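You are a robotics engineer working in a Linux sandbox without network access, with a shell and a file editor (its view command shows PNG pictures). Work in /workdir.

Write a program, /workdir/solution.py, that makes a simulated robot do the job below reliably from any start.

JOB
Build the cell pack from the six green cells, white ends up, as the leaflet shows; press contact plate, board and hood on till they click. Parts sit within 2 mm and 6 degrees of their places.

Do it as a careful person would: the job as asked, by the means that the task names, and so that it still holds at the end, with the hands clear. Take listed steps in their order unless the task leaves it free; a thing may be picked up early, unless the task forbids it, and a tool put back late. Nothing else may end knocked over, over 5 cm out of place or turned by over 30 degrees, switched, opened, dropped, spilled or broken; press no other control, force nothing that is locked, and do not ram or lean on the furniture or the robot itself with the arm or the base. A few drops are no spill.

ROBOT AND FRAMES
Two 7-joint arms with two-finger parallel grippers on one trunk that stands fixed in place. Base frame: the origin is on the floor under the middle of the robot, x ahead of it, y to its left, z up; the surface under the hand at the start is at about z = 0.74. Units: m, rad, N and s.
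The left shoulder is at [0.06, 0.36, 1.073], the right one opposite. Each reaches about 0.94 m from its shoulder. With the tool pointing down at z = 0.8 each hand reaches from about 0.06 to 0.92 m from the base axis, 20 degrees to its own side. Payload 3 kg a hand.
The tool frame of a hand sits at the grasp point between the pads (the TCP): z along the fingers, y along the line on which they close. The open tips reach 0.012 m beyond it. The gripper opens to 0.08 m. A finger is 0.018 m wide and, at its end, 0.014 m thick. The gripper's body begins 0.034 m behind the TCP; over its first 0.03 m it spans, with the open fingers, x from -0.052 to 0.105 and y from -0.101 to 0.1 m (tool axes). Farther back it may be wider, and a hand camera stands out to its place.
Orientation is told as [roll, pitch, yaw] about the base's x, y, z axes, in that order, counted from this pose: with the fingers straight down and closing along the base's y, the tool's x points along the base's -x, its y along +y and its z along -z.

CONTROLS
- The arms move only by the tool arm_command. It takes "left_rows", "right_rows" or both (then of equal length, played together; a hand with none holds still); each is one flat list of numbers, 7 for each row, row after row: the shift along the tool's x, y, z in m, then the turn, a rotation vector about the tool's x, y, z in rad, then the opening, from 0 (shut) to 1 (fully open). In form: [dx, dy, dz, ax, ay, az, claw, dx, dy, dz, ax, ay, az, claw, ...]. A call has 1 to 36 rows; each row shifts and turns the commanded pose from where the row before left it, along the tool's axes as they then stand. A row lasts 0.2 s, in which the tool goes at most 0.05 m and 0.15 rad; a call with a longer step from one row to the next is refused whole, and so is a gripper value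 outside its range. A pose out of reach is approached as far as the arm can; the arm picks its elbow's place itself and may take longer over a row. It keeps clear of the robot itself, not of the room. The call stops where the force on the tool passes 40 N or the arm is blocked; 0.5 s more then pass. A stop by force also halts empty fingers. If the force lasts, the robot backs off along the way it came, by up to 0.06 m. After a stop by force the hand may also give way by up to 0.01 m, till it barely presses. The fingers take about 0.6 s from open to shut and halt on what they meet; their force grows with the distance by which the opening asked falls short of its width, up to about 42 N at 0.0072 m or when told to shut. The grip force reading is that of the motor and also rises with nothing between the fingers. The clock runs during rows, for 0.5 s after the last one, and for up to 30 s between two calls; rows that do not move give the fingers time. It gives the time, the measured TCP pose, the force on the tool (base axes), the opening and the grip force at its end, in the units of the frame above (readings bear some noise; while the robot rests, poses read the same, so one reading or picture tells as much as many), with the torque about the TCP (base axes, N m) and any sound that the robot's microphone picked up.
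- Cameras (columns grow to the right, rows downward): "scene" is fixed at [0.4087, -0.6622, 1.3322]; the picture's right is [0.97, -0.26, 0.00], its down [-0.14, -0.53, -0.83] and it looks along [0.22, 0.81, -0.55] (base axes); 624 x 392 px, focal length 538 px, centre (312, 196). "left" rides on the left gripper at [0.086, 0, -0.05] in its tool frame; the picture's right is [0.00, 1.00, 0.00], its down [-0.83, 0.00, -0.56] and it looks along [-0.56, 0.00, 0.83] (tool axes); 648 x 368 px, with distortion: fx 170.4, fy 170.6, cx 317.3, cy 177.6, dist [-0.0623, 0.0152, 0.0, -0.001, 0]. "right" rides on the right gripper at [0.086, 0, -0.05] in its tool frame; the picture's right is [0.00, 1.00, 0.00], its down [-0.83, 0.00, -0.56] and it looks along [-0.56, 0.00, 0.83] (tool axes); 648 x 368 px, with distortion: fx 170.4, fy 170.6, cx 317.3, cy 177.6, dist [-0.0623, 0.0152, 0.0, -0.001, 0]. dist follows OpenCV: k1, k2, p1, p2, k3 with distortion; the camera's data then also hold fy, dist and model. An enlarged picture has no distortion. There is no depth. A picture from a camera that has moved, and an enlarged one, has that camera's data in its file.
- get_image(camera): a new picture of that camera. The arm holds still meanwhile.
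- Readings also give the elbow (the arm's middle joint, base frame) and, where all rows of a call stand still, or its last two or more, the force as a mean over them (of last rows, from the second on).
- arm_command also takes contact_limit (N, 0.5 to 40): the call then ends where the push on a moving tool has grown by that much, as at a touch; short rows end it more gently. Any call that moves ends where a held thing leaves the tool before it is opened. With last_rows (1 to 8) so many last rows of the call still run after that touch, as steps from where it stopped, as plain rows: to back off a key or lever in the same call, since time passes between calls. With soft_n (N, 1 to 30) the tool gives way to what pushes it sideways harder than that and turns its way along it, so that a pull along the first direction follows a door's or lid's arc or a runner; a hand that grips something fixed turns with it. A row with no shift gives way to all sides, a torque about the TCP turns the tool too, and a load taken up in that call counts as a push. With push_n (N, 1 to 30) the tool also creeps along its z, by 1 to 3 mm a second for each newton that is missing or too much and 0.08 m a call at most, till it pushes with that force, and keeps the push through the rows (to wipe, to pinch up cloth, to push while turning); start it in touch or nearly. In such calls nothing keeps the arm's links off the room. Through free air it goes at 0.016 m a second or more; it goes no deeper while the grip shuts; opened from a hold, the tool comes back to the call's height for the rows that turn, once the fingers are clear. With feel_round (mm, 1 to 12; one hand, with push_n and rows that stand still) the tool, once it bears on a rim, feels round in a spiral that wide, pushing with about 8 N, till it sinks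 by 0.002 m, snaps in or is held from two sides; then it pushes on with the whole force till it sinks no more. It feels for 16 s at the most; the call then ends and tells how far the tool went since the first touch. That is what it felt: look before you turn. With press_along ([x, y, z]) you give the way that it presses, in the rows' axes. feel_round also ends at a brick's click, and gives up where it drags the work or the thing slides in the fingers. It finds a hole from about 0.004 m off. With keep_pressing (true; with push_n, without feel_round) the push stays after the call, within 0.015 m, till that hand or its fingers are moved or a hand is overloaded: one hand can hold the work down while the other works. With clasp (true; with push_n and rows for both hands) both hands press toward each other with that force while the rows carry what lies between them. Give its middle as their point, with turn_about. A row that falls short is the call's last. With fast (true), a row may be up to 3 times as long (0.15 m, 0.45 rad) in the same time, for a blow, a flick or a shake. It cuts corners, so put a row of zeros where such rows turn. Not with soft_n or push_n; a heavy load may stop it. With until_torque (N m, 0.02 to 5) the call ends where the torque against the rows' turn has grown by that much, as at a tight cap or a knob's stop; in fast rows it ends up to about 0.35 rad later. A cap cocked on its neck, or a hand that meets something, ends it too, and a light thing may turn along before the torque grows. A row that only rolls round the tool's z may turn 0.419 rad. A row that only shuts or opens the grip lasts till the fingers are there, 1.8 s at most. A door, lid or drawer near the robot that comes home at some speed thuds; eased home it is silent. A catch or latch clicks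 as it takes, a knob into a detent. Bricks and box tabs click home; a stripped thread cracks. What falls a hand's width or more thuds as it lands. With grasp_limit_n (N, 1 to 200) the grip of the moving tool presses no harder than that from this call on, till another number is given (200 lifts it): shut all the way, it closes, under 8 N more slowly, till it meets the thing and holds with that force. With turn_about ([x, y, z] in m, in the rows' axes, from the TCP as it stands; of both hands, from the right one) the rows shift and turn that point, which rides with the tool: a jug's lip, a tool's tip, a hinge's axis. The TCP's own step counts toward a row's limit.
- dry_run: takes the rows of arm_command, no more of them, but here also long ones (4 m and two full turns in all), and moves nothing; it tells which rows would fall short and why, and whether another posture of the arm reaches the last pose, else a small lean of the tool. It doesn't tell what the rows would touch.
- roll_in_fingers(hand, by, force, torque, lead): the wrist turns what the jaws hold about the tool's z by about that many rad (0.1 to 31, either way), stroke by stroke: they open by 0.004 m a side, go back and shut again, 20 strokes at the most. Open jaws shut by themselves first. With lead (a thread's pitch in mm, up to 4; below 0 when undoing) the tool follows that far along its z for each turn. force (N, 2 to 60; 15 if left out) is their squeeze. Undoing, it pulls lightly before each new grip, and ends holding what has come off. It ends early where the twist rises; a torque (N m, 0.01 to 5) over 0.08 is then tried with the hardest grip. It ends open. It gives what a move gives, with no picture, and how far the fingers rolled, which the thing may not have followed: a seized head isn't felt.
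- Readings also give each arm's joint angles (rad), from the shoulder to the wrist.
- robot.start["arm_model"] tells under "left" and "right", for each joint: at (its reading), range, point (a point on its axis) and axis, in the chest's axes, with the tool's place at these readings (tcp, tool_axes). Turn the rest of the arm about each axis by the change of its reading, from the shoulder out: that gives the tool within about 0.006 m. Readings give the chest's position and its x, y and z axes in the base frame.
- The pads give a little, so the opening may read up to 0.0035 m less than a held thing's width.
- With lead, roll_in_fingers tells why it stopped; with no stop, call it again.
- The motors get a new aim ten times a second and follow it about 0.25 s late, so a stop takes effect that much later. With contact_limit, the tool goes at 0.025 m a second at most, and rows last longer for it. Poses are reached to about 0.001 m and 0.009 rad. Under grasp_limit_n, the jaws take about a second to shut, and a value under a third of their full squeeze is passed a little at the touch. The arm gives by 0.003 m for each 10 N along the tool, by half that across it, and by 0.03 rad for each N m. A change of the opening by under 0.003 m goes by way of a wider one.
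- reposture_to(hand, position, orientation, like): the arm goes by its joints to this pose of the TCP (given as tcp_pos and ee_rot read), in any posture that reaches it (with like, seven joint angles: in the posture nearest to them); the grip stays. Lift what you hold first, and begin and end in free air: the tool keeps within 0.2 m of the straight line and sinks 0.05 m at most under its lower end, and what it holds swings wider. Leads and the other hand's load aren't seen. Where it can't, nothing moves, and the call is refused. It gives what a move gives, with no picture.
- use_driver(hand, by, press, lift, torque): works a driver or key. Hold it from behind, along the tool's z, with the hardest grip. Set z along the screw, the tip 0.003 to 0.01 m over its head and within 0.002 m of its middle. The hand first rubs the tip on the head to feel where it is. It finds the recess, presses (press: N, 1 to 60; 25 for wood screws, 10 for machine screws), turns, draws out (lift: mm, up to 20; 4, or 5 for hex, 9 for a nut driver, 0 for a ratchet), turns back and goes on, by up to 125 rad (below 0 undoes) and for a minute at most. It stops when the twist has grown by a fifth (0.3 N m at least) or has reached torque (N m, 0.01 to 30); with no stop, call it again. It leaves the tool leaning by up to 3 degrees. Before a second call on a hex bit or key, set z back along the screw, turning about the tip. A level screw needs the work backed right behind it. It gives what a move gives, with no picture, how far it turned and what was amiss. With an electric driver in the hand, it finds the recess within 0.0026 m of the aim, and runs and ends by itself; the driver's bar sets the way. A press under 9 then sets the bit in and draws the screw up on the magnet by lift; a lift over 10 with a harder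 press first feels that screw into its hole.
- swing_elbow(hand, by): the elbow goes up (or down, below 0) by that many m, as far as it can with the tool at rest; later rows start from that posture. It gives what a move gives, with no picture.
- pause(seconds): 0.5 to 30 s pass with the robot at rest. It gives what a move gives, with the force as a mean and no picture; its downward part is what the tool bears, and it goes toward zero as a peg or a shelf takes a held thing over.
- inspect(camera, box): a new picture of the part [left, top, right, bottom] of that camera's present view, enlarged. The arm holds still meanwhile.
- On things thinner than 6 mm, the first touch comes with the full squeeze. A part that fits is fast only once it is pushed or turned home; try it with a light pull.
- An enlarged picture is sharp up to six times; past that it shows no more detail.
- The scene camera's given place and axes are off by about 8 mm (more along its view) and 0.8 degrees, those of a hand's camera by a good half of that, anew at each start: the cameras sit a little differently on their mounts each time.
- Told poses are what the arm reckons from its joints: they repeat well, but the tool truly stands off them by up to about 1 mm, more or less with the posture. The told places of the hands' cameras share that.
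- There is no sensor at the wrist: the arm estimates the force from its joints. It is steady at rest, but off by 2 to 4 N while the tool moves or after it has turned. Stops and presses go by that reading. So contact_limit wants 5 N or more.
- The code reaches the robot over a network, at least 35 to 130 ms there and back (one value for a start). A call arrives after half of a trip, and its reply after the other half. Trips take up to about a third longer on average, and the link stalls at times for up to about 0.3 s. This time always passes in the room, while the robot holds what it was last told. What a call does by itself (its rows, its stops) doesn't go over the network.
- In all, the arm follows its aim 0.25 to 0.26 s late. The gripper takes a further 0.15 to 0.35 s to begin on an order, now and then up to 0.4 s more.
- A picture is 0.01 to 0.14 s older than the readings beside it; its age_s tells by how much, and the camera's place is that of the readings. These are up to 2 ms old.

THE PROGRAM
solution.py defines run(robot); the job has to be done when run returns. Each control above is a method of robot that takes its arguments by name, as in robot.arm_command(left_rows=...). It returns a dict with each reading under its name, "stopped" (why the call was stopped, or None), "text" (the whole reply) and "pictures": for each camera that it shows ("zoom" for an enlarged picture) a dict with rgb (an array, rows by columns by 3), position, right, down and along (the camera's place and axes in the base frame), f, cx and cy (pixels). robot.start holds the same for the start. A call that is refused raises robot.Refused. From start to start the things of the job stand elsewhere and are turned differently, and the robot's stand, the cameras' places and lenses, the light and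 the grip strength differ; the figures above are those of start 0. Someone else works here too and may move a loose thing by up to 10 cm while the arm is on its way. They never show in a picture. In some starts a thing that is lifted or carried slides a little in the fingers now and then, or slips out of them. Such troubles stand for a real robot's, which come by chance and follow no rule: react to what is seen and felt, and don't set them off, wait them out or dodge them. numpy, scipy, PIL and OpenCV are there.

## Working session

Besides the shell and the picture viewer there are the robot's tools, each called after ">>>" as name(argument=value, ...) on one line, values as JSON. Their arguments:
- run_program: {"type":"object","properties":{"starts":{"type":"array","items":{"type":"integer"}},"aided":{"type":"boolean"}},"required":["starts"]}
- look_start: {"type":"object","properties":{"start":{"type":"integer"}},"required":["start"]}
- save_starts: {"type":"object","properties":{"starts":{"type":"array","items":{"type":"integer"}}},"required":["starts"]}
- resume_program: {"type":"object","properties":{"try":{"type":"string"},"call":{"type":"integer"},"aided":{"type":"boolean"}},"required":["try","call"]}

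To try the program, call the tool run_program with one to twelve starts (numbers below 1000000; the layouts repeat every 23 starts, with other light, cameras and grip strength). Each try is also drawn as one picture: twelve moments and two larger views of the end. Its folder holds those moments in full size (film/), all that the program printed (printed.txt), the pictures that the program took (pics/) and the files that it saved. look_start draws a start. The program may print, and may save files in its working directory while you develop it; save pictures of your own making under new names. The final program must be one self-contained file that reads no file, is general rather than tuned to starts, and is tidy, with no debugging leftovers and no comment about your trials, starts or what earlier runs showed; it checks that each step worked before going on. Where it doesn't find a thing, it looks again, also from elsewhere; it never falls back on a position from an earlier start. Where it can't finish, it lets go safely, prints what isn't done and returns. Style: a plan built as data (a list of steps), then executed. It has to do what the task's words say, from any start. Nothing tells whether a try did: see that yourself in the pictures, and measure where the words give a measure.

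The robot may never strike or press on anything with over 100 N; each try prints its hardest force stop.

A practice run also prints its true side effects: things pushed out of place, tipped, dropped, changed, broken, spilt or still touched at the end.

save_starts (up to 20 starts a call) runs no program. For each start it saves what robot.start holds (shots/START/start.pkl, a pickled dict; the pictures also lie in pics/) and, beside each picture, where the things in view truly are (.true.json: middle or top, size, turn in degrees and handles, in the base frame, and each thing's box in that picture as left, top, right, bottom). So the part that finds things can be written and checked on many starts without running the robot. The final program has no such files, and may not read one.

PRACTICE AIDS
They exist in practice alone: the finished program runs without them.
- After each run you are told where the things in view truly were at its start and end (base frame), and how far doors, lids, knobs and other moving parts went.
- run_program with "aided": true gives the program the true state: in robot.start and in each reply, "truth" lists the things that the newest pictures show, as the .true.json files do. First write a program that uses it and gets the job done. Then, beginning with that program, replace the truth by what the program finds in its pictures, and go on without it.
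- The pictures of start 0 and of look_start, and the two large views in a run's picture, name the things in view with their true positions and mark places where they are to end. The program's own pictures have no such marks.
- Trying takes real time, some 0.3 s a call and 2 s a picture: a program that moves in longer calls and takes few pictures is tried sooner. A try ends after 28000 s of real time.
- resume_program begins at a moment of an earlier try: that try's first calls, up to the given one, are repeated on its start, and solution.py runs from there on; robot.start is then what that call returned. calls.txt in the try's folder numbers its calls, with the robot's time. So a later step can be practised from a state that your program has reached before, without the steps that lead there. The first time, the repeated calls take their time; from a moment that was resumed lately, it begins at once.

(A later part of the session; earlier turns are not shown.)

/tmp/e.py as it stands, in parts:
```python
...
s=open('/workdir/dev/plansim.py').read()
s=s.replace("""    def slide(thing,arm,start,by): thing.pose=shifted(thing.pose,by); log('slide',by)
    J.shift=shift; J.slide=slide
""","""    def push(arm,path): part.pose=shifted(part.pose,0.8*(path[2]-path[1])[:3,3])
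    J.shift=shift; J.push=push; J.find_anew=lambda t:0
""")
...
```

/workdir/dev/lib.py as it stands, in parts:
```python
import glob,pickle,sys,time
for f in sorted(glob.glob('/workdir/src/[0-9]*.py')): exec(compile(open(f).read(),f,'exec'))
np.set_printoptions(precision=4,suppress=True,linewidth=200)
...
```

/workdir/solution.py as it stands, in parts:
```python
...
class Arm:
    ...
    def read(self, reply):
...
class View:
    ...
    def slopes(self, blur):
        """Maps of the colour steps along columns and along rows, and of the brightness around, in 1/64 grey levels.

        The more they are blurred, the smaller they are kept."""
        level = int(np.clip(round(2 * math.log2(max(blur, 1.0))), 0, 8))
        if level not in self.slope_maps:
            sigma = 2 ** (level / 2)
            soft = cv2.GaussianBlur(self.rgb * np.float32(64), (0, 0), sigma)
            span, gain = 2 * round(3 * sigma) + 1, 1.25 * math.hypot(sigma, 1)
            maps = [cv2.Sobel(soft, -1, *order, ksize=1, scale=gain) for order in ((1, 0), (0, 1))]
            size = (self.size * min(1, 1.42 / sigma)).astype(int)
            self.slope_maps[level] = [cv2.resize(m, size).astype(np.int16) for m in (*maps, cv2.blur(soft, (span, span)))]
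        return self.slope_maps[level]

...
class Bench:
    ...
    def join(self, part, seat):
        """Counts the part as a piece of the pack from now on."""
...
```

>>> run_program(starts=[57,58,59,60,61,62,63,64])

```text
start 57: the program ran to its end; ended at 593 s after 368 calls; force stops 0; side effects: none; picture: runs/026_start57/film.png
truly, at the start (base frame, m): cell tray middle [0.485, 0.147, 0.772], turned 42.0 degrees; green cell middle [0.666, 0.033, 0.773], turned -151.0 degrees; green cell middle [0.782, 0.11, 0.773], turned -169.0 degrees; green cell middle [0.555, 0.245, 0.773], turned -174.0 degrees; green cell middle [0.737, 0.017, 0.773], turned -18.0 degrees; green cell middle [0.783, 0.326, 0.773], turned 24.0 degrees; green cell middle [0.547, 0.047, 0.773], turned -56.0 degrees; contact plate middle [0.643, -0.048, 0.746], turned -107.0 degrees; usb board middle [0.781, -0.129, 0.754], turned -180.0 degrees; case hood middle [0.642, -0.231, 0.78], turned -167.0 degrees; dead cell middle [0.686, 0.322, 0.778], turned -90.0 degrees; dead cell middle [0.734, 0.226, 0.778], turned -90.0 degrees; cell stand middle [0.71, 0.25, 0.749], turned -90.0 degrees; board rest middle [0.751, -0.108, 0.746], turned -90.0 degrees; battery cover middle [0.7, -0.436, 0.755], turned -90.0 degrees; leaflet middle [0.929, 0.06, 0.873], turned -90.0 degrees
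truly, at the end (base frame, m): cell tray middle [0.429, -0.036, 0.772], turned 90.0 degrees; green cell middle [0.44, -0.036, 0.779], turned 178.0 degrees; green cell middle [0.419, -0.036, 0.779], turned -168.0 degrees; green cell middle [0.44, -0.057, 0.779], turned -173.0 degrees; green cell middle [0.418, -0.015, 0.779], turned -17.0 degrees; green cell middle [0.419, -0.057, 0.779], turned 25.0 degrees; green cell middle [0.44, -0.014, 0.779], turned -56.0 degrees; contact plate middle [0.429, -0.036, 0.81], turned -90.0 degrees; usb board middle [0.429, -0.036, 0.82], turned 90.0 degrees; case hood middle [0.429, -0.036, 0.786], turned -90.0 degrees; dead cell middle [0.686, 0.322, 0.778], turned -90.0 degrees; battery cover middle [0.7, -0.436, 0.755], turned -90.0 degrees; cell stand middle [0.71, 0.25, 0.749], turned -90.0 degrees; dead cell middle [0.734, 0.226, 0.778], turned -90.0 degrees; wide parts rest middle [0.7, -0.52, 0.746], turned -90.0 degrees; circuit board middle [0.7, -0.52, 0.755], turned -90.0 degrees
put cell 2 into the tray: a board nearby seems to have moved
The cell pack is built.

start 58: the program ran to its end; ended at 503 s after 341 calls; force stops 0; side effects: none; picture: runs/026_start58/film.png
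truly, at the start (base frame, m): cell tray middle [0.767, 0.07, 0.772], turned -81.0 degrees; green cell middle [0.705, 0.483, 0.773], turned -165.0 degrees; green cell middle [0.685, 0.144, 0.773], turned 104.0 degrees; green cell middle [0.599, 0.062, 0.773], turned 61.0 degrees; green cell middle [0.853, 0.477, 0.773], turned -149.0 degrees; green cell middle [0.64, 0.01, 0.773], turned 37.0 degrees; green cell middle [0.568, 0.247, 0.773], turned -177.0 degrees; contact plate middle [0.671, 0.07, 0.746], turned -12.0 degrees; usb board middle [0.616, -0.111, 0.746], turned -44.0 degrees; case hood middle [0.63, -0.194, 0.78], turned -166.0 degrees; dead cell middle [0.686, 0.372, 0.778], turned -90.0 degrees; cell stand middle [0.71, 0.3, 0.749], turned -90.0 degrees; dead cell middle [0.734, 0.276, 0.778], turned -90.0 degrees; board rest middle [0.76, -0.025, 0.747], turned -90.0 degrees; battery cover middle [0.7, -0.386, 0.755], turned -90.0 degrees
truly, at the end (base frame, m): cell tray middle [0.467, -0.01, 0.772], turned -90.0 degrees; green cell middle [0.456, -0.01, 0.779], turned 134.0 degrees; green cell middle [0.477, -0.032, 0.779], turned 104.0 degrees; green cell middle [0.478, 0.011, 0.779], turned 61.0 degrees; green cell middle [0.456, -0.031, 0.779], turned -148.0 degrees; green cell middle [0.478, -0.01, 0.779], turned 37.0 degrees; green cell middle [0.457, 0.011, 0.779], turned -178.0 degrees; contact plate middle [0.467, -0.01, 0.81], turned -91.0 degrees; usb board middle [0.467, -0.01, 0.82], turned -91.0 degrees; case hood middle [0.467, -0.01, 0.786], turned -91.0 degrees; dead cell middle [0.686, 0.372, 0.778], turned -90.0 degrees; battery cover middle [0.7, -0.386, 0.755], turned -90.0 degrees; cell stand middle [0.71, 0.3, 0.749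], turned -90.0 degrees; dead cell middle [0.734, 0.276, 0.778], turned -90.0 degrees; circuit board middle [0.7, -0.47, 0.755], turned -90.0 degrees; wide parts rest middle [0.7, -0.47, 0.746], turned -90.0 degrees
put cell 6 into the tray: the left hand stopped: the held thing left the tool
The cell pack is built.

start 59: the program ran to its end; ended at 629 s after 398 calls; force stops 0; side effects: none; picture: runs/026_start59/film.png
truly, at the start (base frame, m): cell tray middle [0.676, -0.169, 0.772], turned -85.0 degrees; green cell middle [0.641, 0.059, 0.773], turned 84.0 degrees; green cell middle [0.696, 0.195, 0.773], turned -15.0 degrees; green cell middle [0.738, 0.175, 0.773], turned 17.0 degrees; green cell middle [0.616, 0.411, 0.773], turned -2.0 degrees; green cell middle [0.762, 0.538, 0.773], turned -69.0 degrees; green cell middle [0.51, 0.227, 0.773], turned -102.0 degrees; contact plate middle [0.611, 0.152, 0.746], turned 123.0 degrees; usb board middle [0.661, -0.016, 0.746], turned 146.0 degrees; case hood middle [0.754, -0.082, 0.78], turned -178.0 degrees; battery cover middle [0.7, -0.336, 0.755], turned -90.0 degrees; dead cell middle [0.734, 0.326, 0.778], turned -90.0 degrees; dead cell middle [0.686, 0.422, 0.778], turned -90.0 degrees; cell stand middle [0.71, 0.35, 0.749], turned -90.0 degrees; board rest middle [0.76, 0.025, 0.747], turned -90.0 degrees; wide parts rest middle [0.7, -0.42, 0.746], turned -90.0 degrees
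truly, at the end (base frame, m): cell tray middle [0.49, -0.003, 0.772], turned -90.0 degrees; green cell middle [0.501, 0.018, 0.779], turned 84.0 degrees; green cell middle [0.501, -0.025, 0.779], turned -16.0 degrees; green cell middle [0.479, 0.018, 0.779], turned 16.0 degrees; green cell middle [0.48, -0.025, 0.779], turned 119.0 degrees; green cell middle [0.479, -0.003, 0.779], turned -144.0 degrees; green cell middle [0.501, -0.003, 0.779], turned -102.0 degrees; contact plate middle [0.49, -0.003, 0.81], turned 90.0 degrees; usb board middle [0.49, -0.003, 0.82], turned 90.0 degrees; case hood middle [0.49, -0.003, 0.786], turned -90.0 degrees; dead cell middle [0.686, 0.422, 0.778], turned -90.0 degrees; battery cover middle [0.7, -0.336, 0.755], turned -90.0 degrees; circuit board middle [0.7, -0.42, 0.755], turned -90.0 degrees; wide parts rest middle [0.7, -0.42, 0.746], turned -90.0 degrees; cell stand middle [0.71, 0.35, 0.749], turned -90.0 degrees; dead cell middle [0.734, 0.326, 0.778], turned -90.0 degrees
put cell 5 into the tray: the left hand stopped: the held thing left the tool
put cell 6 into the tray: the left hand stopped: the held thing left the tool
press the board on: the board has slipped
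The cell pack is built.

start 60: the program ran to its end; ended at 587 s after 379 calls; force stops 0; side effects: none; picture: runs/026_start60/film.png
truly, at the start (base frame, m): cell tray middle [0.575, 0.1, 0.772], turned 18.0 degrees; green cell middle [0.534, 0.329, 0.773], turned 70.0 degrees; green cell middle [0.689, 0.179, 0.773], turned 112.0 degrees; green cell middle [0.77, 0.099, 0.773], turned -125.0 degrees; green cell middle [0.682, 0.466, 0.773], turned 33.0 degrees; green cell middle [0.538, 0.394, 0.773], turned 63.0 degrees; green cell middle [0.718, 0.125, 0.773], turned 48.0 degrees; contact plate middle [0.582, 0.219, 0.746], turned 104.0 degrees; usb board middle [0.551, 0.184, 0.755], turned -114.0 degrees; case hood middle [0.716, -0.15, 0.78], turned -71.0 degrees; dead cell middle [0.686, 0.372, 0.778], turned -90.0 degrees; board rest middle [0.76, -0.025, 0.747], turned -90.0 degrees; cell stand middle [0.71, 0.3, 0.749], turned -90.0 degrees; dead cell middle [0.734, 0.276, 0.778], turned -90.0 degrees; leaflet middle [0.912, 0.026, 0.873], turned -91.0 degrees
truly, at the end (base frame, m): cell tray middle [0.491, -0.011, 0.772], turned 91.0 degrees; green cell middle [0.48, 0.011, 0.779], turned 70.0 degrees; green cell middle [0.501, -0.011, 0.779], turned 105.0 degrees; green cell middle [0.48, -0.032, 0.779], turned -10.0 degrees; green cell middle [0.48, -0.011, 0.779], turned 64.0 degrees; green cell middle [0.501, 0.011, 0.779], turned 48.0 degrees; contact plate middle [0.491, -0.011, 0.81], turned 91.0 degrees; usb board middle [0.491, -0.011, 0.82], turned -89.0 degrees; case hood middle [0.491, -0.011, 0.786], turned 90.0 degrees; dead cell middle [0.686, 0.372, 0.778], turned -90.0 degrees; battery cover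 middle [0.7, -0.386, 0.755], turned -90.0 degrees; cell stand middle [0.71, 0.3, 0.749], turned -90.0 degrees; dead cell middle [0.734, 0.276, 0.778], turned -90.0 degrees; circuit board middle [0.7, -0.47, 0.755], turned -90.0 degrees; wide parts rest middle [0.7, -0.47, 0.746], turned -90.0 degrees; key mat middle [0.7, -0.55, 0.755], turned -90.0 degrees
put cell 2 into the tray: the left hand stopped: the held thing left the tool
The cell pack is built.

start 61: the program ran to its end; ended at 458 s after 306 calls; force stops 0; side effects: none; picture: runs/026_start61/film.png
truly, at the start (base frame, m): cell tray middle [0.707, 0.056, 0.772], turned -93.0 degrees; green cell middle [0.815, 0.36, 0.773], turned 48.0 degrees; green cell middle [0.613, 0.055, 0.773], turned -79.0 degrees; green cell middle [0.622, 0.101, 0.773], turned 69.0 degrees; green cell middle [0.636, 0.17, 0.773], turned -165.0 degrees; green cell middle [0.849, 0.21, 0.773], turned -47.0 degrees; green cell middle [0.836, 0.262, 0.773], turned -57.0 degrees; contact plate middle [0.616, -0.038, 0.746], turned -90.0 degrees; usb board middle [0.654, -0.151, 0.746], turned 97.0 degrees; case hood middle [0.787, 0.047, 0.78], turned -70.0 degrees; dead cell middle [0.736, 0.322, 0.778], turned -90.0 degrees; board rest middle [0.81, -0.075, 0.747], turned -90.0 degrees; battery cover middle [0.75, -0.436, 0.755], turned -90.0 degrees; dead cell middle [0.784, 0.226, 0.778], turned -90.0 degrees; cell stand middle [0.76, 0.25, 0.749], turned -90.0 degrees; wide parts rest middle [0.75, -0.52, 0.746], turned -90.0 degrees
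truly, at the end (base frame, m): cell tray middle [0.478, -0.002, 0.772], turned -91.0 degrees; green cell middle [0.467, -0.001, 0.779], turned 47.0 degrees; green cell middle [0.489, 0.019, 0.779], turned -111.0 degrees; green cell middle [0.488, -0.002, 0.779], turned 67.0 degrees; green cell middle [0.488, -0.024, 0.779], turned -167.0 degrees; green cell middle [0.466, -0.023, 0.779], turned -50.0 degrees; green cell middle [0.468, 0.02, 0.779], turned -58.0 degrees; contact plate middle [0.478, -0.002, 0.81], turned -92.0 degrees; usb board middle [0.478, -0.002, 0.82], turned 88.0 degrees; case hood middle [0.478, -0.002, 0.786], turned -92.0 degrees; dead cell middle [0.736, 0.322, 0.778], turned -90.0 degrees; battery cover middle [0.75, -0.436, 0.755], turned -90.0 degrees; cell stand middle [0.76, 0.25, 0.749], turned -90.0 degrees
The cell pack is built.

start 62: the program ran to its end; ended at 546 s after 364 calls; force stops 0; side effects: none; picture: runs/026_start62/film.png
truly, at the start (base frame, m): cell tray middle [0.595, 0.365, 0.772], turned -2.0 degrees; green cell middle [0.756, 0.171, 0.773], turned 102.0 degrees; green cell middle [0.656, 0.121, 0.773], turned 51.0 degrees; green cell middle [0.826, 0.318, 0.773], turned 82.0 degrees; green cell middle [0.667, 0.384, 0.773], turned 89.0 degrees; green cell middle [0.701, 0.126, 0.773], turned -111.0 degrees; green cell middle [0.838, 0.153, 0.773], turned -161.0 degrees; contact plate middle [0.758, -0.162, 0.746], turned 47.0 degrees; usb board middle [0.663, 0.241, 0.746], turned -150.0 degrees; case hood middle [0.661, -0.084, 0.78], turned -19.0 degrees; dead cell middle [0.736, 0.422, 0.778], turned -90.0 degrees; cell stand middle [0.76, 0.35, 0.749], turned -90.0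 degrees; dead cell middle [0.784, 0.326, 0.778], turned -90.0 degrees; board rest middle [0.81, 0.025, 0.747], turned -90.0 degrees
truly, at the end (base frame, m): cell tray middle [0.477, 0.001, 0.772], turned -89.0 degrees; green cell middle [0.488, -0.02, 0.779], turned 103.0 degrees; green cell middle [0.487, 0.023, 0.779], turned 52.0 degrees; green cell middle [0.466, 0.001, 0.779], turned 83.0 degrees; green cell middle [0.466, 0.022, 0.779], turned 88.0 degrees; green cell middle [0.488, 0.002, 0.779], turned -111.0 degrees; green cell middle [0.467, -0.02, 0.779], turned -160.0 degrees; contact plate middle [0.477, 0.001, 0.81], turned 92.0 degrees; usb board middle [0.477, 0.001, 0.82], turned -88.0 degrees; case hood middle [0.477, 0.001, 0.786], turned -88.0 degrees; dead cell middle [0.736, 0.422, 0.778], turned -90.0 degrees; battery cover middle [0.75, -0.336, 0.755], turned -90.0 degrees; circuit board middle [0.75, -0.42, 0.755], turned -90.0 degrees; wide parts rest middle [0.75, -0.42, 0.746], turned -90.0 degrees; cell stand middle [0.76, 0.35, 0.749], turned -90.0 degrees; dead cell middle [0.784, 0.326, 0.778], turned -90.0 degrees
stand the tray where both hands reach it: the left hand stopped: the held thing left the tool
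The cell pack is built.

start 63: the program ran to its end; ended at 470 s after 318 calls; force stops 0; side effects: none; picture: runs/026_start63/film.png
truly, at the start (base frame, m): cell tray middle [0.563, -0.147, 0.772], turned 50.0 degrees; green cell middle [0.77, 0.029, 0.773], turned -115.0 degrees; green cell middle [0.599, 0.078, 0.773], turned -105.0 degrees; green cell middle [0.632, 0.129, 0.773], turned -52.0 degrees; green cell middle [0.601, 0.267, 0.773], turned 4.0 degrees; green cell middle [0.704, 0.049, 0.773], turned -159.0 degrees; green cell middle [0.68, 0.245, 0.773], turned -69.0 degrees; contact plate middle [0.757, -0.257, 0.746], turned -139.0 degrees; usb board middle [0.696, -0.051, 0.746], turned -9.0 degrees; case hood middle [0.715, -0.162, 0.78], turned -100.0 degrees; dead cell middle [0.736, 0.322, 0.778], turned -90.0 degrees; dead cell middle [0.784, 0.226, 0.778], turned -90.0 degrees; cell stand middle [0.76, 0.25, 0.749], turned -90.0 degrees; board rest middle [0.81, -0.075, 0.747], turned -90.0 degrees; battery cover middle [0.75, -0.436, 0.755], turned -90.0 degrees; leaflet middle [0.959, 0.056, 0.873], turned -92.0 degrees
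truly, at the end (base frame, m): cell tray middle [0.48, 0.001, 0.772], turned 90.0 degrees; green cell middle [0.469, 0.023, 0.779], turned -116.0 degrees; green cell middle [0.49, 0.022, 0.779], turned -102.0 degrees; green cell middle [0.491, 0.001, 0.779], turned -53.0 degrees; green cell middle [0.469, 0.001, 0.779], turned 4.0 degrees; green cell middle [0.49, -0.02, 0.779], turned -160.0 degrees; green cell middle [0.469, -0.021, 0.779], turned -69.0 degrees; contact plate middle [0.48, 0.001, 0.81], turned 90.0 degrees; usb board middle [0.48, 0.001, 0.82], turned 90.0 degrees; case hood middle [0.48, 0.001, 0.786], turned -91.0 degrees; dead cell middle [0.736, 0.322, 0.778], turned -90.0 degrees; battery cover middle [0.75, -0.436, 0.755], turned -90.0 degrees; cell stand middle [0.76, 0.25, 0.749], turned -90.0 degrees
put cell 1 into the tray: the left hand stopped: the held thing left the tool
The cell pack is built.

start 64: the program ran to its end; ended at 499 s after 337 calls; force stops 0; side effects: none; picture: runs/026_start64/film.png
truly, at the start (base frame, m): cell tray middle [0.677, -0.177, 0.772], turned -38.0 degrees; green cell middle [0.902, 0.318, 0.773], turned 105.0 degrees; green cell middle [0.862, 0.384, 0.773], turned -93.0 degrees; green cell middle [0.629, -0.104, 0.773], turned 26.0 degrees; green cell middle [0.597, 0.328, 0.773], turned 82.0 degrees; green cell middle [0.72, 0.131, 0.773], turned -120.0 degrees; green cell middle [0.616, 0.102, 0.773], turned 135.0 degrees; contact plate middle [0.82, -0.216, 0.746], turned -104.0 degrees; usb board middle [0.695, -0.066, 0.746], turned 82.0 degrees; case hood middle [0.751, 0.024, 0.78], turned -40.0 degrees; dead cell middle [0.736, 0.322, 0.778], turned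 -90.0 degrees; board rest middle [0.81, -0.075, 0.747], turned -90.0 degrees; dead cell middle [0.784, 0.226, 0.778], turned -90.0 degrees; cell stand middle [0.76, 0.25, 0.749], turned -90.0 degrees; battery cover middle [0.75, -0.436, 0.755], turned -90.0 degrees
truly, at the end (base frame, m): cell tray middle [0.482, 0.003, 0.772], turned -90.0 degrees; green cell middle [0.471, 0.003, 0.779], turned 105.0 degrees; green cell middle [0.471, -0.018, 0.779], turned -93.0 degrees; green cell middle [0.492, 0.003, 0.779], turned 28.0 degrees; green cell middle [0.471, 0.025, 0.779], turned 82.0 degrees; green cell middle [0.492, -0.018, 0.779], turned -121.0 degrees; green cell middle [0.492, 0.025, 0.779], turned 134.0 degrees; contact plate middle [0.482, 0.003, 0.81], turned -90.0 degrees; usb board middle [0.482, 0.003, 0.82], turned 90.0 degrees; case hood middle [0.482, 0.003, 0.786], turned 90.0 degrees; dead cell middle [0.736, 0.322, 0.778], turned -90.0 degrees; battery cover middle [0.75, -0.436, 0.755], turned -90.0 degrees; cell stand middle [0.76, 0.25, 0.749], turned -90.0 degrees
press the board on: the board is not where it was
The cell pack is built.
```

View /workdir/runs/026_start60/film.png

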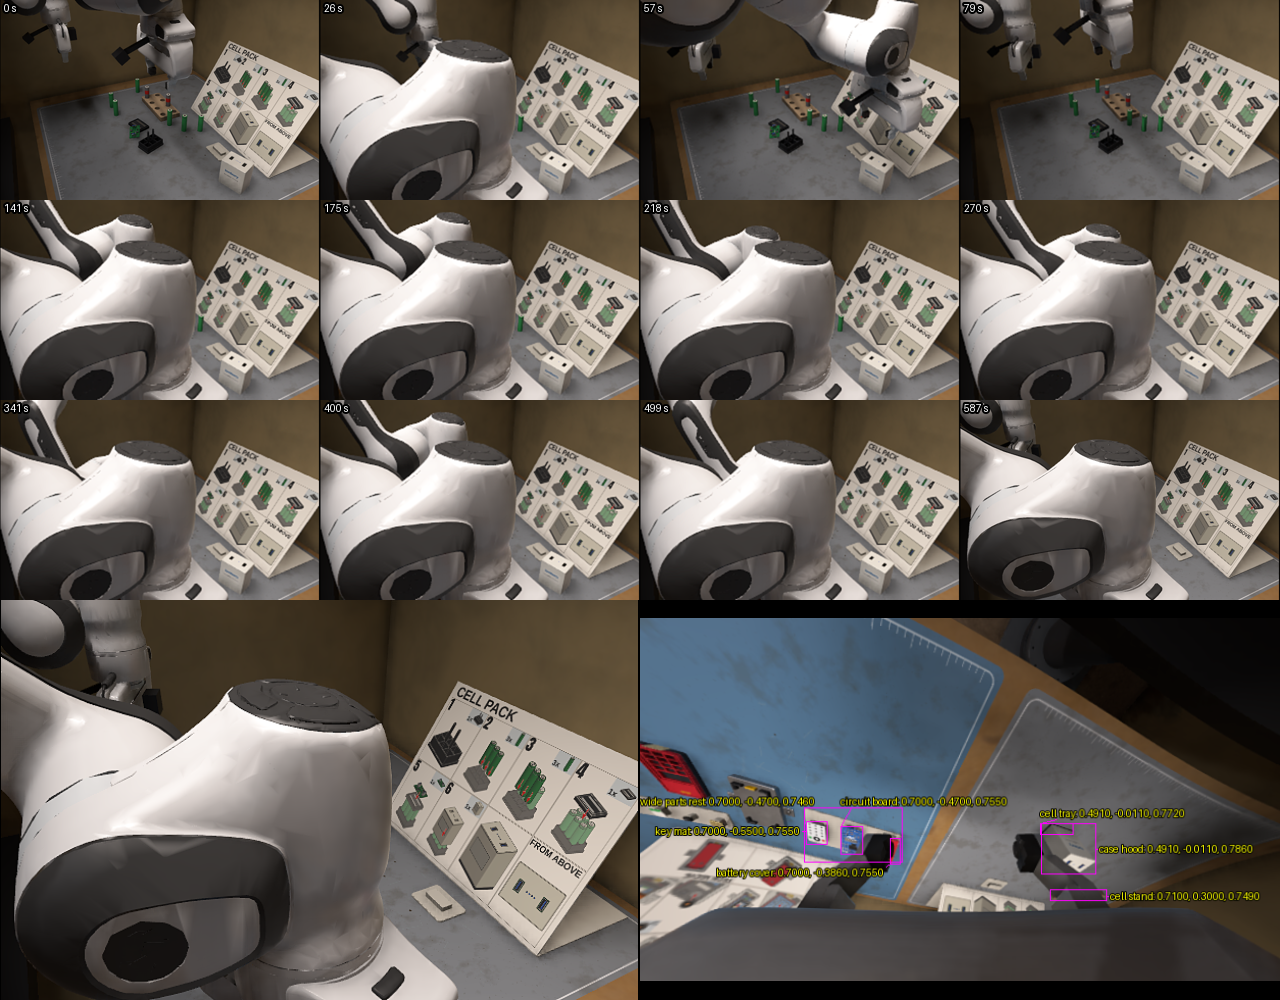

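```bash
cd /workdir && ls dev | tr '\n' ' '; ls *.png 2>/dev/null; ls runs | head -20 | tr '\n' ' '; ls runs/026_start60/film | tr '\n' ' '
```

```text
base.py brief.sh c1.py cal0.py dims.py dims2.py e1.py e10.py e2.py e3.py e4.py e5.py e6.py e7.py e8.py e9.py e9a.py ed.py exp.sh f1.py f2.py f3.py g1.py h1.py h2.py h3.py k1.py lay.py lay2.py lib.py m1.py models.py mont.py p1.py plansim.py r1.py r2.py res.py show.py show2.py slips.py slips2.py spy.py t1.py u1.py v.png 003_start2 004_start2 005_start2 006_start2 007_start2 008_start2 009_start1 009_start11 009_start13 009_start14 009_start3 009_start5 009_start7 009_start8 010_start13 010_start7 011_start11 011_start19 011_start3 011_start7 00_0s.png 01_26s.png 02_57s.png 03_79s.png 04_141s.png 05_175s.png 06_218s.png 07_270s.png 08_341s.png 09_400s.png 10_499s.png 11_587s.png 
```

```bash
cd /workdir && rm -rf runs/00* runs/01[0-5]*; cat > dev/final.py <<'E'
# builds the final file from src, without the development log lines
import glob,re,ast,sys
src=''.join(open(f).read() for f in sorted(glob.glob('/workdir/src/[0-9]*.py')))
out=''.join(l for l in src.splitlines(True) if not re.search(r'(^\s*|: )log\(',l))
ast.parse(out); assert not re.search(r'\b(log|ps|ms)\(',out.replace('math.log2(',''))
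open(sys.argv[1] if len(sys.argv)>1 else '/workdir/solution.py','w').write(out)
print(len(out.splitlines()),'lines')
for i,l in enumerate(out.splitlines(),1):
    if len(l)>120: print('long',i,len(l),l.strip()[:100])
t=ast.parse(out)
names=[n.name for n in ast.walk(t) if isinstance(n,(ast.FunctionDef,ast.ClassDef))]+[x.id for n in t.body if isinstance(n,ast.Assign) for g in n.targets for x in ast.walk(g) if isinstance(x,ast.Name)]+[a.asname or a.name for n in t.body if isinstance(n,(ast.Import,ast.ImportFrom)) for a in n.names]
print('unused',[n for n in names if len(re.findall(r'\b%s\b'%n,out))<2])
attrs={n.attr for n in ast.walk(t) if isinstance(n,ast.Attribute) and isinstance(n.ctx,ast.Store)}-{n.attr for n in ast.walk(t) if isinstance(n,ast.Attribute) and isinstance(n.ctx,ast.Load)}
print('write-only',attrs)
for f in ast.walk(t):
    if isinstance(f,ast.FunctionDef):
        st={n.id for n in ast.walk(f) if isinstance(n,ast.Name) and isinstance(n.ctx,ast.Store)}|{a.arg for a in f.args.args}; ld={n.id for n in ast.walk(f) if isinstance(n,ast.Name) and isinstance(n.ctx,ast.Load)}
        u={s for s in st-ld if not s.startswith('_')}
        if u: print('unused local',f.name,u)
E
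python3 dev/final.py /tmp/final.py
```

```text
1890 lines
long 408 121 return angles is not None and self.joints.follow(angles, self.along(waypoints, swing=0.2), self.wall
long 584 122 self.slope_maps[level] = [cv2.resize(m, size).astype(np.int16) for m in (*maps, cv2.blur(soft, (span
long 1345 123 arms = [arm for arm in self.arms if raised < min(8.5 * MM, 0.3 * thing.shape.height) and arm.reaches
unused ['run']
write-only {'force'}
unused local ends {'self'}
unused local push_home {'self'}
```

>>> run_program(starts=[65,66,67,68,69,70,71,72])

```text
start 65: the program ran to its end; ended at 649 s after 393 calls; force stops 0; side effects: none; picture: runs/027_start65/film.png
truly, at the start (base frame, m): cell tray middle [0.807, 0.091, 0.772], turned 106.0 degrees; green cell middle [0.888, 0.208, 0.773], turned -149.0 degrees; green cell middle [0.802, 0.02, 0.773], turned 1.0 degrees; green cell middle [0.629, 0.19, 0.773], turned 96.0 degrees; green cell middle [0.649, 0.304, 0.773], turned -100.0 degrees; green cell middle [0.646, 0.092, 0.773], turned 105.0 degrees; green cell middle [0.627, 0.25, 0.773], turned -162.0 degrees; contact plate middle [0.717, 0.043, 0.746], turned 48.0 degrees; usb board middle [0.788, -0.192, 0.746], turned 86.0 degrees; case hood middle [0.69, -0.191, 0.78], turned 53.0 degrees; dead cell middle [0.786, 0.372, 0.778], turned -90.0 degrees; dead cell middle [0.834, 0.276, 0.778], turned -90.0 degrees; cell stand middle [0.81, 0.3, 0.749], turned -90.0 degrees; board rest middle [0.86, -0.025, 0.747], turned -90.0 degrees
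truly, at the end (base frame, m): cell tray middle [0.513, 0.011, 0.772], turned 89.0 degrees; green cell middle [0.502, -0.01, 0.779], turned -147.0 degrees; green cell middle [0.502, 0.011, 0.779], turned 0.0 degrees; green cell middle [0.523, 0.011, 0.779], turned 65.0 degrees; green cell middle [0.503, 0.032, 0.779], turned -102.0 degrees; green cell middle [0.524, 0.032, 0.779], turned 103.0 degrees; green cell middle [0.523, -0.011, 0.779], turned -163.0 degrees; contact plate middle [0.513, 0.011, 0.81], turned -91.0 degrees; usb board middle [0.513, 0.011, 0.82], turned 89.0 degrees; case hood middle [0.651, -0.221, 0.78], turned 96.0 degrees
put cell 2 into the tray: a cell nearby seems to have moved
press the board on: no loose board is in sight
press the hood on: the left hand stopped: the arm was blocked (forearm on something outside)
press the hood on: the left hand stopped: the arm was blocked (forearm on something outside)
press the hood on: the left hand stopped: the arm was blocked (forearm on something outside)
press the hood on: the left hand stopped: the arm was blocked (forearm on something outside)
press the hood on: the left hand stopped: the arm was blocked (forearm on something outside)
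press the hood on: the left hand stopped: the arm was blocked (forearm on something outside)
press the hood on: the left hand stopped: the arm was blocked (forearm on something outside)
press the hood on: the left hand stopped: the arm was blocked (forearm on something outside)
press the hood on: the left hand stopped: the arm was blocked (forearm on something outside)
press the hood on: the left hand stopped: the arm was blocked (forearm on something outside)
take the hands away: the left hand stopped: the arm was blocked (forearm on something outside)
take the hands away: the left arm has no free way
Not done: press the hood on

start 66: the program ran to its end; ended at 458 s after 361 calls; force stops 0; side effects: none; picture: runs/027_start66/film.png
truly, at the start (base frame, m): cell tray middle [0.515, 0.221, 0.772], turned -94.0 degrees; green cell middle [0.813, 0.275, 0.773], turned 178.0 degrees; green cell middle [0.682, 0.103, 0.773], turned 117.0 degrees; green cell middle [0.567, 0.145, 0.773], turned 174.0 degrees; green cell middle [0.519, 0.312, 0.773], turned 165.0 degrees; green cell middle [0.712, 0.05, 0.773], turned -132.0 degrees; green cell middle [0.704, 0.378, 0.773], turned 90.0 degrees; contact plate middle [0.602, -0.075, 0.746], turned 97.0 degrees; usb board middle [0.683, -0.025, 0.746], turned -15.0 degrees; case hood middle [0.704, -0.292, 0.78], turned 74.0 degrees; board rest middle [0.76, -0.075, 0.747], turned -90.0 degrees; dead cell middle [0.686, 0.322, 0.778], turned -90.0 degrees; dead cell middle [0.734, 0.226, 0.778], turned -90.0 degrees; leaflet middle [0.919, 0.035, 0.873], turned -91.0 degrees; cell stand middle [0.71, 0.25, 0.749], turned -90.0 degrees
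truly, at the end (base frame, m): cell tray middle [0.466, 0.0, 0.772], turned -90.0 degrees; green cell middle [0.456, 0.021, 0.779], turned 175.0 degrees; green cell middle [0.477, 0.0, 0.779], turned 116.0 degrees; green cell middle [0.477, 0.021, 0.779], turned 174.0 degrees; green cell middle [0.574, 0.137, 0.773], turned 164.0 degrees; green cell middle [0.477, -0.022, 0.779], turned -133.0 degrees; green cell middle [0.456, 0.0, 0.779], turned 89.0 degrees; contact plate middle [0.602, -0.075, 0.746], turned 97.0 degrees; usb board middle [0.683, -0.025, 0.746], turned -15.0 degrees; case hood middle [0.704, -0.292, 0.78], turned 74.0 degrees; dead cell middle [0.686, 0.322, 0.778], turned -90.0 degrees; battery cover middle [0.7, -0.436, 0.755], turned -90.0 degrees; cell stand middle [0.71, 0.25, 0.749], turned -90.0 degrees; dead cell middle [0.734, 0.226, 0.778], turned -90.0 degrees; wide parts rest middle [0.7, -0.52, 0.746], turned -90.0 degrees; circuit board middle [0.7, -0.52, 0.755], turned -90.0 degrees
put cell 4 into the tray: the cell sits too deep in the fingers to reach its pocket
put cell 6 into the tray: no loose cell is in sight
put cell 6 into the tray: no loose cell is in sight
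put cell 6 into the tray: no loose cell is in sight
put cell 6 into the tray: no loose cell is in sight
put cell 6 into the tray: no loose cell is in sight
put cell 6 into the tray: no loose cell is in sight
put cell 6 into the tray: no loose cell is in sight
put cell 6 into the tray: no loose cell is in sight
put cell 6 into the tray: no loose cell is in sight
put cell 6 into the tray: no loose cell is in sight
Not done: put cell 6 into the tray
Not done: press the contact plate on
Not done: press the board on
Not done: press the hood on

start 67: the program ran to its end; ended at 492 s after 314 calls; force stops 0; side effects: none; picture: runs/027_start67/film.png
truly, at the start (base frame, m): cell tray middle [0.569, -0.011, 0.772], turned 102.0 degrees; green cell middle [0.485, 0.058, 0.773], turned 140.0 degrees; green cell middle [0.74, 0.102, 0.773], turned 5.0 degrees; green cell middle [0.591, 0.09, 0.773], turned 34.0 degrees; green cell middle [0.719, 0.429, 0.773], turned 81.0 degrees; green cell middle [0.746, 0.39, 0.773], turned 134.0 degrees; green cell middle [0.799, 0.34, 0.773], turned 111.0 degrees; contact plate middle [0.653, 0.031, 0.746], turned 178.0 degrees; usb board middle [0.776, 0.025, 0.746], turned 24.0 degrees; case hood middle [0.84, -0.21, 0.78], turned -8.0 degrees; board rest middle [0.76, -0.075, 0.747], turned -90.0 degrees; dead cell middle [0.686, 0.322, 0.778], turned -90.0 degrees; battery cover middle [0.7, -0.436, 0.755], turned -90.0 degrees; dead cell middle [0.734, 0.226, 0.778], turned -90.0 degrees; leaflet middle [0.929, 0.06, 0.873], turned -90.0 degrees; cell stand middle [0.71, 0.25, 0.749], turned -90.0 degrees
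truly, at the end (base frame, m): cell tray middle [0.532, -0.081, 0.772], turned 90.0 degrees; green cell middle [0.543, -0.059, 0.779], turned 146.0 degrees; green cell middle [0.543, -0.102, 0.779], turned 7.0 degrees; green cell middle [0.543, -0.081, 0.779], turned 35.0 degrees; green cell middle [0.522, -0.102, 0.779], turned 21.0 degrees; green cell middle [0.521, -0.081, 0.779], turned 149.0 degrees; green cell middle [0.521, -0.059, 0.779], turned 111.0 degrees; contact plate middle [0.532, -0.081, 0.81], turned 91.0 degrees; usb board middle [0.532, -0.081, 0.82], turned 91.0 degrees; case hood middle [0.532, -0.081, 0.786], turned 91.0 degrees; dead cell middle [0.686, 0.322, 0.778], turned -90.0 degrees; battery cover middle [0.7, -0.436, 0.755], turned -90.0 degrees; cell stand middle [0.71, 0.25, 0.749], turned -90.0 degrees; dead cell middle [0.734, 0.226, 0.778], turned -90.0 degrees; wide parts rest middle [0.7, -0.52, 0.746], turned -90.0 degrees; circuit board middle [0.7, -0.52, 0.755], turned -90.0 degrees
The cell pack is built.

start 68: the program ran to its end; ended at 562 s after 384 calls; force stops 0; side effects: none; picture: runs/027_start68/film.png
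truly, at the start (base frame, m): cell tray middle [0.556, 0.332, 0.772], turned -86.0 degrees; green cell middle [0.522, 0.059, 0.773], turned 34.0 degrees; green cell middle [0.692, 0.029, 0.773], turned 31.0 degrees; green cell middle [0.632, 0.127, 0.773], turned 4.0 degrees; green cell middle [0.652, 0.467, 0.773], turned -143.0 degrees; green cell middle [0.611, 0.396, 0.773], turned -100.0 degrees; green cell middle [0.631, 0.243, 0.773], turned 113.0 degrees; contact plate middle [0.556, -0.033, 0.746], turned -48.0 degrees; usb board middle [0.747, -0.161, 0.746], turned -84.0 degrees; case hood middle [0.66, -0.091, 0.78], turned 70.0 degrees; dead cell middle [0.686, 0.372, 0.778], turned -90.0 degrees; dead cell middle [0.734, 0.276, 0.778], turned -90.0 degrees; cell stand middle [0.71, 0.3, 0.749], turned -90.0 degrees
truly, at the end (base frame, m): cell tray middle [0.386, 0.012, 0.772], turned -93.0 degrees; green cell middle [0.397, 0.033, 0.779], turned 30.0 degrees; green cell middle [0.395, -0.01, 0.779], turned 29.0 degrees; green cell middle [0.396, 0.012, 0.779], turned 1.0 degrees; green cell middle [0.374, -0.009, 0.779], turned 169.0 degrees; green cell middle [0.375, 0.013, 0.779], turned -104.0 degrees; green cell middle [0.376, 0.035, 0.779], turned 110.0 degrees; contact plate middle [0.386, 0.012, 0.81], turned -93.0 degrees; usb board middle [0.386, 0.012, 0.82], turned 86.0 degrees; case hood middle [0.386, 0.012, 0.786], turned 86.0 degrees; dead cell middle [0.686, 0.372, 0.778], turned -90.0 degrees; battery cover middle [0.7, -0.386, 0.755], turned -90.0 degrees; cell stand middle [0.71, 0.3, 0.749], turned -90.0 degrees; dead cell middle [0.734, 0.276, 0.778], turned -90.0 degrees; circuit board middle [0.7, -0.47, 0.755], turned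 -90.0 degrees; wide parts rest middle [0.7, -0.47, 0.746], turned -90.0 degrees
press the board on: the right hand stopped: the held thing left the tool
press the board on: a hood nearby seems to have moved
The cell pack is built.

start 69: the program ran to its end; ended at 498 s after 330 calls; force stops 0; side effects: none; picture: runs/027_start69/film.png
truly, at the start (base frame, m): cell tray middle [0.729, -0.052, 0.772], turned 71.0 degrees; green cell middle [0.83, 0.3, 0.773], turned -18.0 degrees; green cell middle [0.552, 0.183, 0.773], turned 67.0 degrees; green cell middle [0.62, 0.086, 0.773], turned -50.0 degrees; green cell middle [0.725, 0.12, 0.773], turned -73.0 degrees; green cell middle [0.608, 0.15, 0.773], turned 51.0 degrees; green cell middle [0.77, 0.076, 0.773], turned 178.0 degrees; contact plate middle [0.537, 0.034, 0.746], turned 96.0 degrees; usb board middle [0.746, -0.171, 0.746], turned -13.0 degrees; case hood middle [0.597, -0.202, 0.78], turned -130.0 degrees; dead cell middle [0.736, 0.322, 0.778], turned -90.0 degrees; dead cell middle [0.784, 0.226, 0.778], turned -90.0 degrees; cell stand middle [0.76, 0.25, 0.749], turned -90.0 degrees; board rest middle [0.81, -0.075, 0.747], turned -90.0 degrees; battery cover middle [0.75, -0.436, 0.755], turned -90.0 degrees
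truly, at the end (base frame, m): cell tray middle [0.442, -0.04, 0.772], turned 89.0 degrees; green cell middle [0.431, -0.04, 0.779], turned -19.0 degrees; green cell middle [0.453, -0.019, 0.779], turned 66.0 degrees; green cell middle [0.431, -0.062, 0.779], turned -41.0 degrees; green cell middle [0.452, -0.062, 0.779], turned -75.0 degrees; green cell middle [0.453, -0.041, 0.779], turned 50.0 degrees; green cell middle [0.432, -0.019, 0.779], turned 170.0 degrees; contact plate middle [0.442, -0.04, 0.81], turned 89.0 degrees; usb board middle [0.442, -0.04, 0.82], turned -91.0 degrees; case hood middle [0.442, -0.04, 0.786], turned -91.0 degrees; dead cell middle [0.736, 0.322, 0.778], turned -90.0 degrees; battery cover middle [0.75, -0.436, 0.755], turned -90.0 degrees; cell stand middle [0.76, 0.25, 0.749], turned -90.0 degrees
put cell 1 into the tray: the left hand stopped: the held thing left the tool
The cell pack is built.

start 70: the program ran to its end; ended at 542 s after 350 calls; force stops 0; side effects: none; picture: runs/027_start70/film.png
truly, at the start (base frame, m): cell tray middle [0.73, 0.058, 0.772], turned -50.0 degrees; green cell middle [0.838, 0.284, 0.773], turned 79.0 degrees; green cell middle [0.82, 0.384, 0.773], turned -156.0 degrees; green cell middle [0.839, 0.161, 0.773], turned 147.0 degrees; green cell middle [0.694, 0.377, 0.773], turned 133.0 degrees; green cell middle [0.636, 0.108, 0.773], turned -126.0 degrees; green cell middle [0.658, 0.186, 0.773], turned 137.0 degrees; contact plate middle [0.549, -0.021, 0.746], turned 57.0 degrees; usb board middle [0.756, -0.092, 0.749], turned -18.0 degrees; case hood middle [0.725, -0.197, 0.78], turned 64.0 degrees; dead cell middle [0.736, 0.322, 0.778],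 turned -90.0 degrees; cell stand middle [0.76, 0.25, 0.749], turned -90.0 degrees; dead cell middle [0.784, 0.226, 0.778], turned -90.0 degrees
truly, at the end (base frame, m): cell tray middle [0.444, 0.022, 0.772], turned -90.0 degrees; green cell middle [0.434, 0.043, 0.779], turned 79.0 degrees; green cell middle [0.433, 0.022, 0.779], turned -157.0 degrees; green cell middle [0.433, 0.0, 0.779], turned 147.0 degrees; green cell middle [0.455, 0.0, 0.779], turned 132.0 degrees; green cell middle [0.455, 0.043, 0.779], turned -126.0 degrees; green cell middle [0.455, 0.022, 0.779], turned 137.0 degrees; contact plate middle [0.444, 0.022, 0.81], turned -90.0 degrees; usb board middle [0.444, 0.022, 0.82], turned -90.0 degrees; case hood middle [0.444, 0.022, 0.786], turned 90.0 degrees; dead cell middle [0.736, 0.322, 0.778], turned -90.0 degrees; battery cover middle [0.75, -0.436, 0.755], turned -90.0 degrees; cell stand middle [0.76, 0.25, 0.749], turned -90.0 degrees
press the contact plate on: the contact plate is not where it was
The cell pack is built.

start 71: the program ran to its end; ended at 478 s after 311 calls; force stops 0; side effects: none; picture: runs/027_start71/film.png
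truly, at the start (base frame, m): cell tray middle [0.543, 0.217, 0.772], turned 23.0 degrees; green cell middle [0.581, 0.133, 0.773], turned -2.0 degrees; green cell middle [0.707, 0.112, 0.773], turned -100.0 degrees; green cell middle [0.779, 0.109, 0.773], turned -153.0 degrees; green cell middle [0.786, 0.341, 0.773], turned 156.0 degrees; green cell middle [0.623, 0.405, 0.773], turned -116.0 degrees; green cell middle [0.617, 0.07, 0.773], turned 139.0 degrees; contact plate middle [0.691, -0.18, 0.746], turned 77.0 degrees; usb board middle [0.607, -0.12, 0.746], turned -156.0 degrees; case hood middle [0.759, 0.031, 0.78], turned -170.0 degrees; dead cell middle [0.686, 0.322, 0.778], turned -90.0 degrees; board rest middle [0.76, -0.075, 0.747], turned -90.0 degrees; cell stand middle [0.71, 0.25, 0.749], turned -90.0 degrees; dead cell middle [0.734, 0.226, 0.778], turned -90.0 degrees
truly, at the end (base frame, m): cell tray middle [0.486, -0.001, 0.772], turned 91.0 degrees; green cell middle [0.497, 0.0, 0.779], turned 0.0 degrees; green cell middle [0.497, -0.022, 0.779], turned -100.0 degrees; green cell middle [0.475, 0.021, 0.779], turned 164.0 degrees; green cell middle [0.475, -0.022, 0.779], turned 144.0 degrees; green cell middle [0.475, -0.001, 0.779], turned -115.0 degrees; green cell middle [0.496, 0.021, 0.779], turned 140.0 degrees; contact plate middle [0.486, -0.001, 0.81], turned 91.0 degrees; usb board middle [0.486, -0.001, 0.82], turned -89.0 degrees; case hood middle [0.486, -0.001, 0.786], turned 91.0 degrees; dead cell middle [0.686, 0.322, 0.778], turned -90.0 degrees; battery cover middle [0.7, -0.436, 0.755], turned -90.0 degrees; cell stand middle [0.71, 0.25, 0.749], turned -90.0 degrees; dead cell middle [0.734, 0.226, 0.778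], turned -90.0 degrees; wide parts rest middle [0.7, -0.52, 0.746], turned -90.0 degrees; circuit board middle [0.7, -0.52, 0.755], turned -90.0 degrees
The cell pack is built.

start 72: the program ran to its end; ended at 501 s after 340 calls; force stops 0; side effects: none; picture: runs/027_start72/film.png
truly, at the start (base frame, m): cell tray middle [0.77, 0.114, 0.772], turned -157.0 degrees; green cell middle [0.851, 0.348, 0.773], turned -56.0 degrees; green cell middle [0.585, 0.015, 0.773], turned 109.0 degrees; green cell middle [0.659, 0.223, 0.773], turned -102.0 degrees; green cell middle [0.734, 0.179, 0.773], turned 97.0 degrees; green cell middle [0.594, 0.104, 0.773], turned 62.0 degrees; green cell middle [0.641, 0.151, 0.773], turned -123.0 degrees; contact plate middle [0.709, -0.042, 0.746], turned 135.0 degrees; usb board middle [0.744, -0.025, 0.755], turned -92.0 degrees; case hood middle [0.552, -0.084, 0.78], turned 159.0 degrees; dead cell middle [0.736, 0.372, 0.778], turned -90.0 degrees; dead cell middle [0.784, 0.276, 0.778], turned -90.0 degrees; cell stand middle [0.76, 0.3, 0.749], turned -90.0 degrees; battery cover middle [0.75, -0.386, 0.755], turned -90.0 degrees; board rest middle [0.81, -0.025, 0.747], turned -90.0 degrees; wide parts rest middle [0.75, -0.47, 0.746], turned -90.0 degrees
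truly, at the end (base frame, m): cell tray middle [0.403, 0.008, 0.772], turned -91.0 degrees; green cell middle [0.392, -0.014, 0.779], turned -58.0 degrees; green cell middle [0.415, 0.029, 0.779], turned 108.0 degrees; green cell middle [0.393, 0.029, 0.779], turned -103.0 degrees; green cell middle [0.393, 0.008, 0.779], turned 96.0 degrees; green cell middle [0.414, 0.007, 0.779], turned 61.0 degrees; green cell middle [0.414, -0.014, 0.779], turned -125.0 degrees; contact plate middle [0.403, 0.008, 0.81], turned 88.0 degrees; usb board middle [0.403, 0.008, 0.82], turned -92.0 degrees; case hood middle [0.403, 0.008, 0.786], turned 88.0 degrees; dead cell middle [0.736, 0.372, 0.778], turned -90.0 degrees; battery cover middle [0.75, -0.386, 0.755], turned -90.0 degrees; cell stand middle [0.76, 0.3, 0.749], turned -90.0 degrees; dead cell middle [0.784, 0.276, 0.778], turned -90.0 degrees; circuit board middle [0.75, -0.47, 0.755], turned -90.0 degrees; wide parts rest middle [0.75, -0.47, 0.746], turned -90.0 degrees
press the board on: the board is not where it was
The cell pack is built.
```

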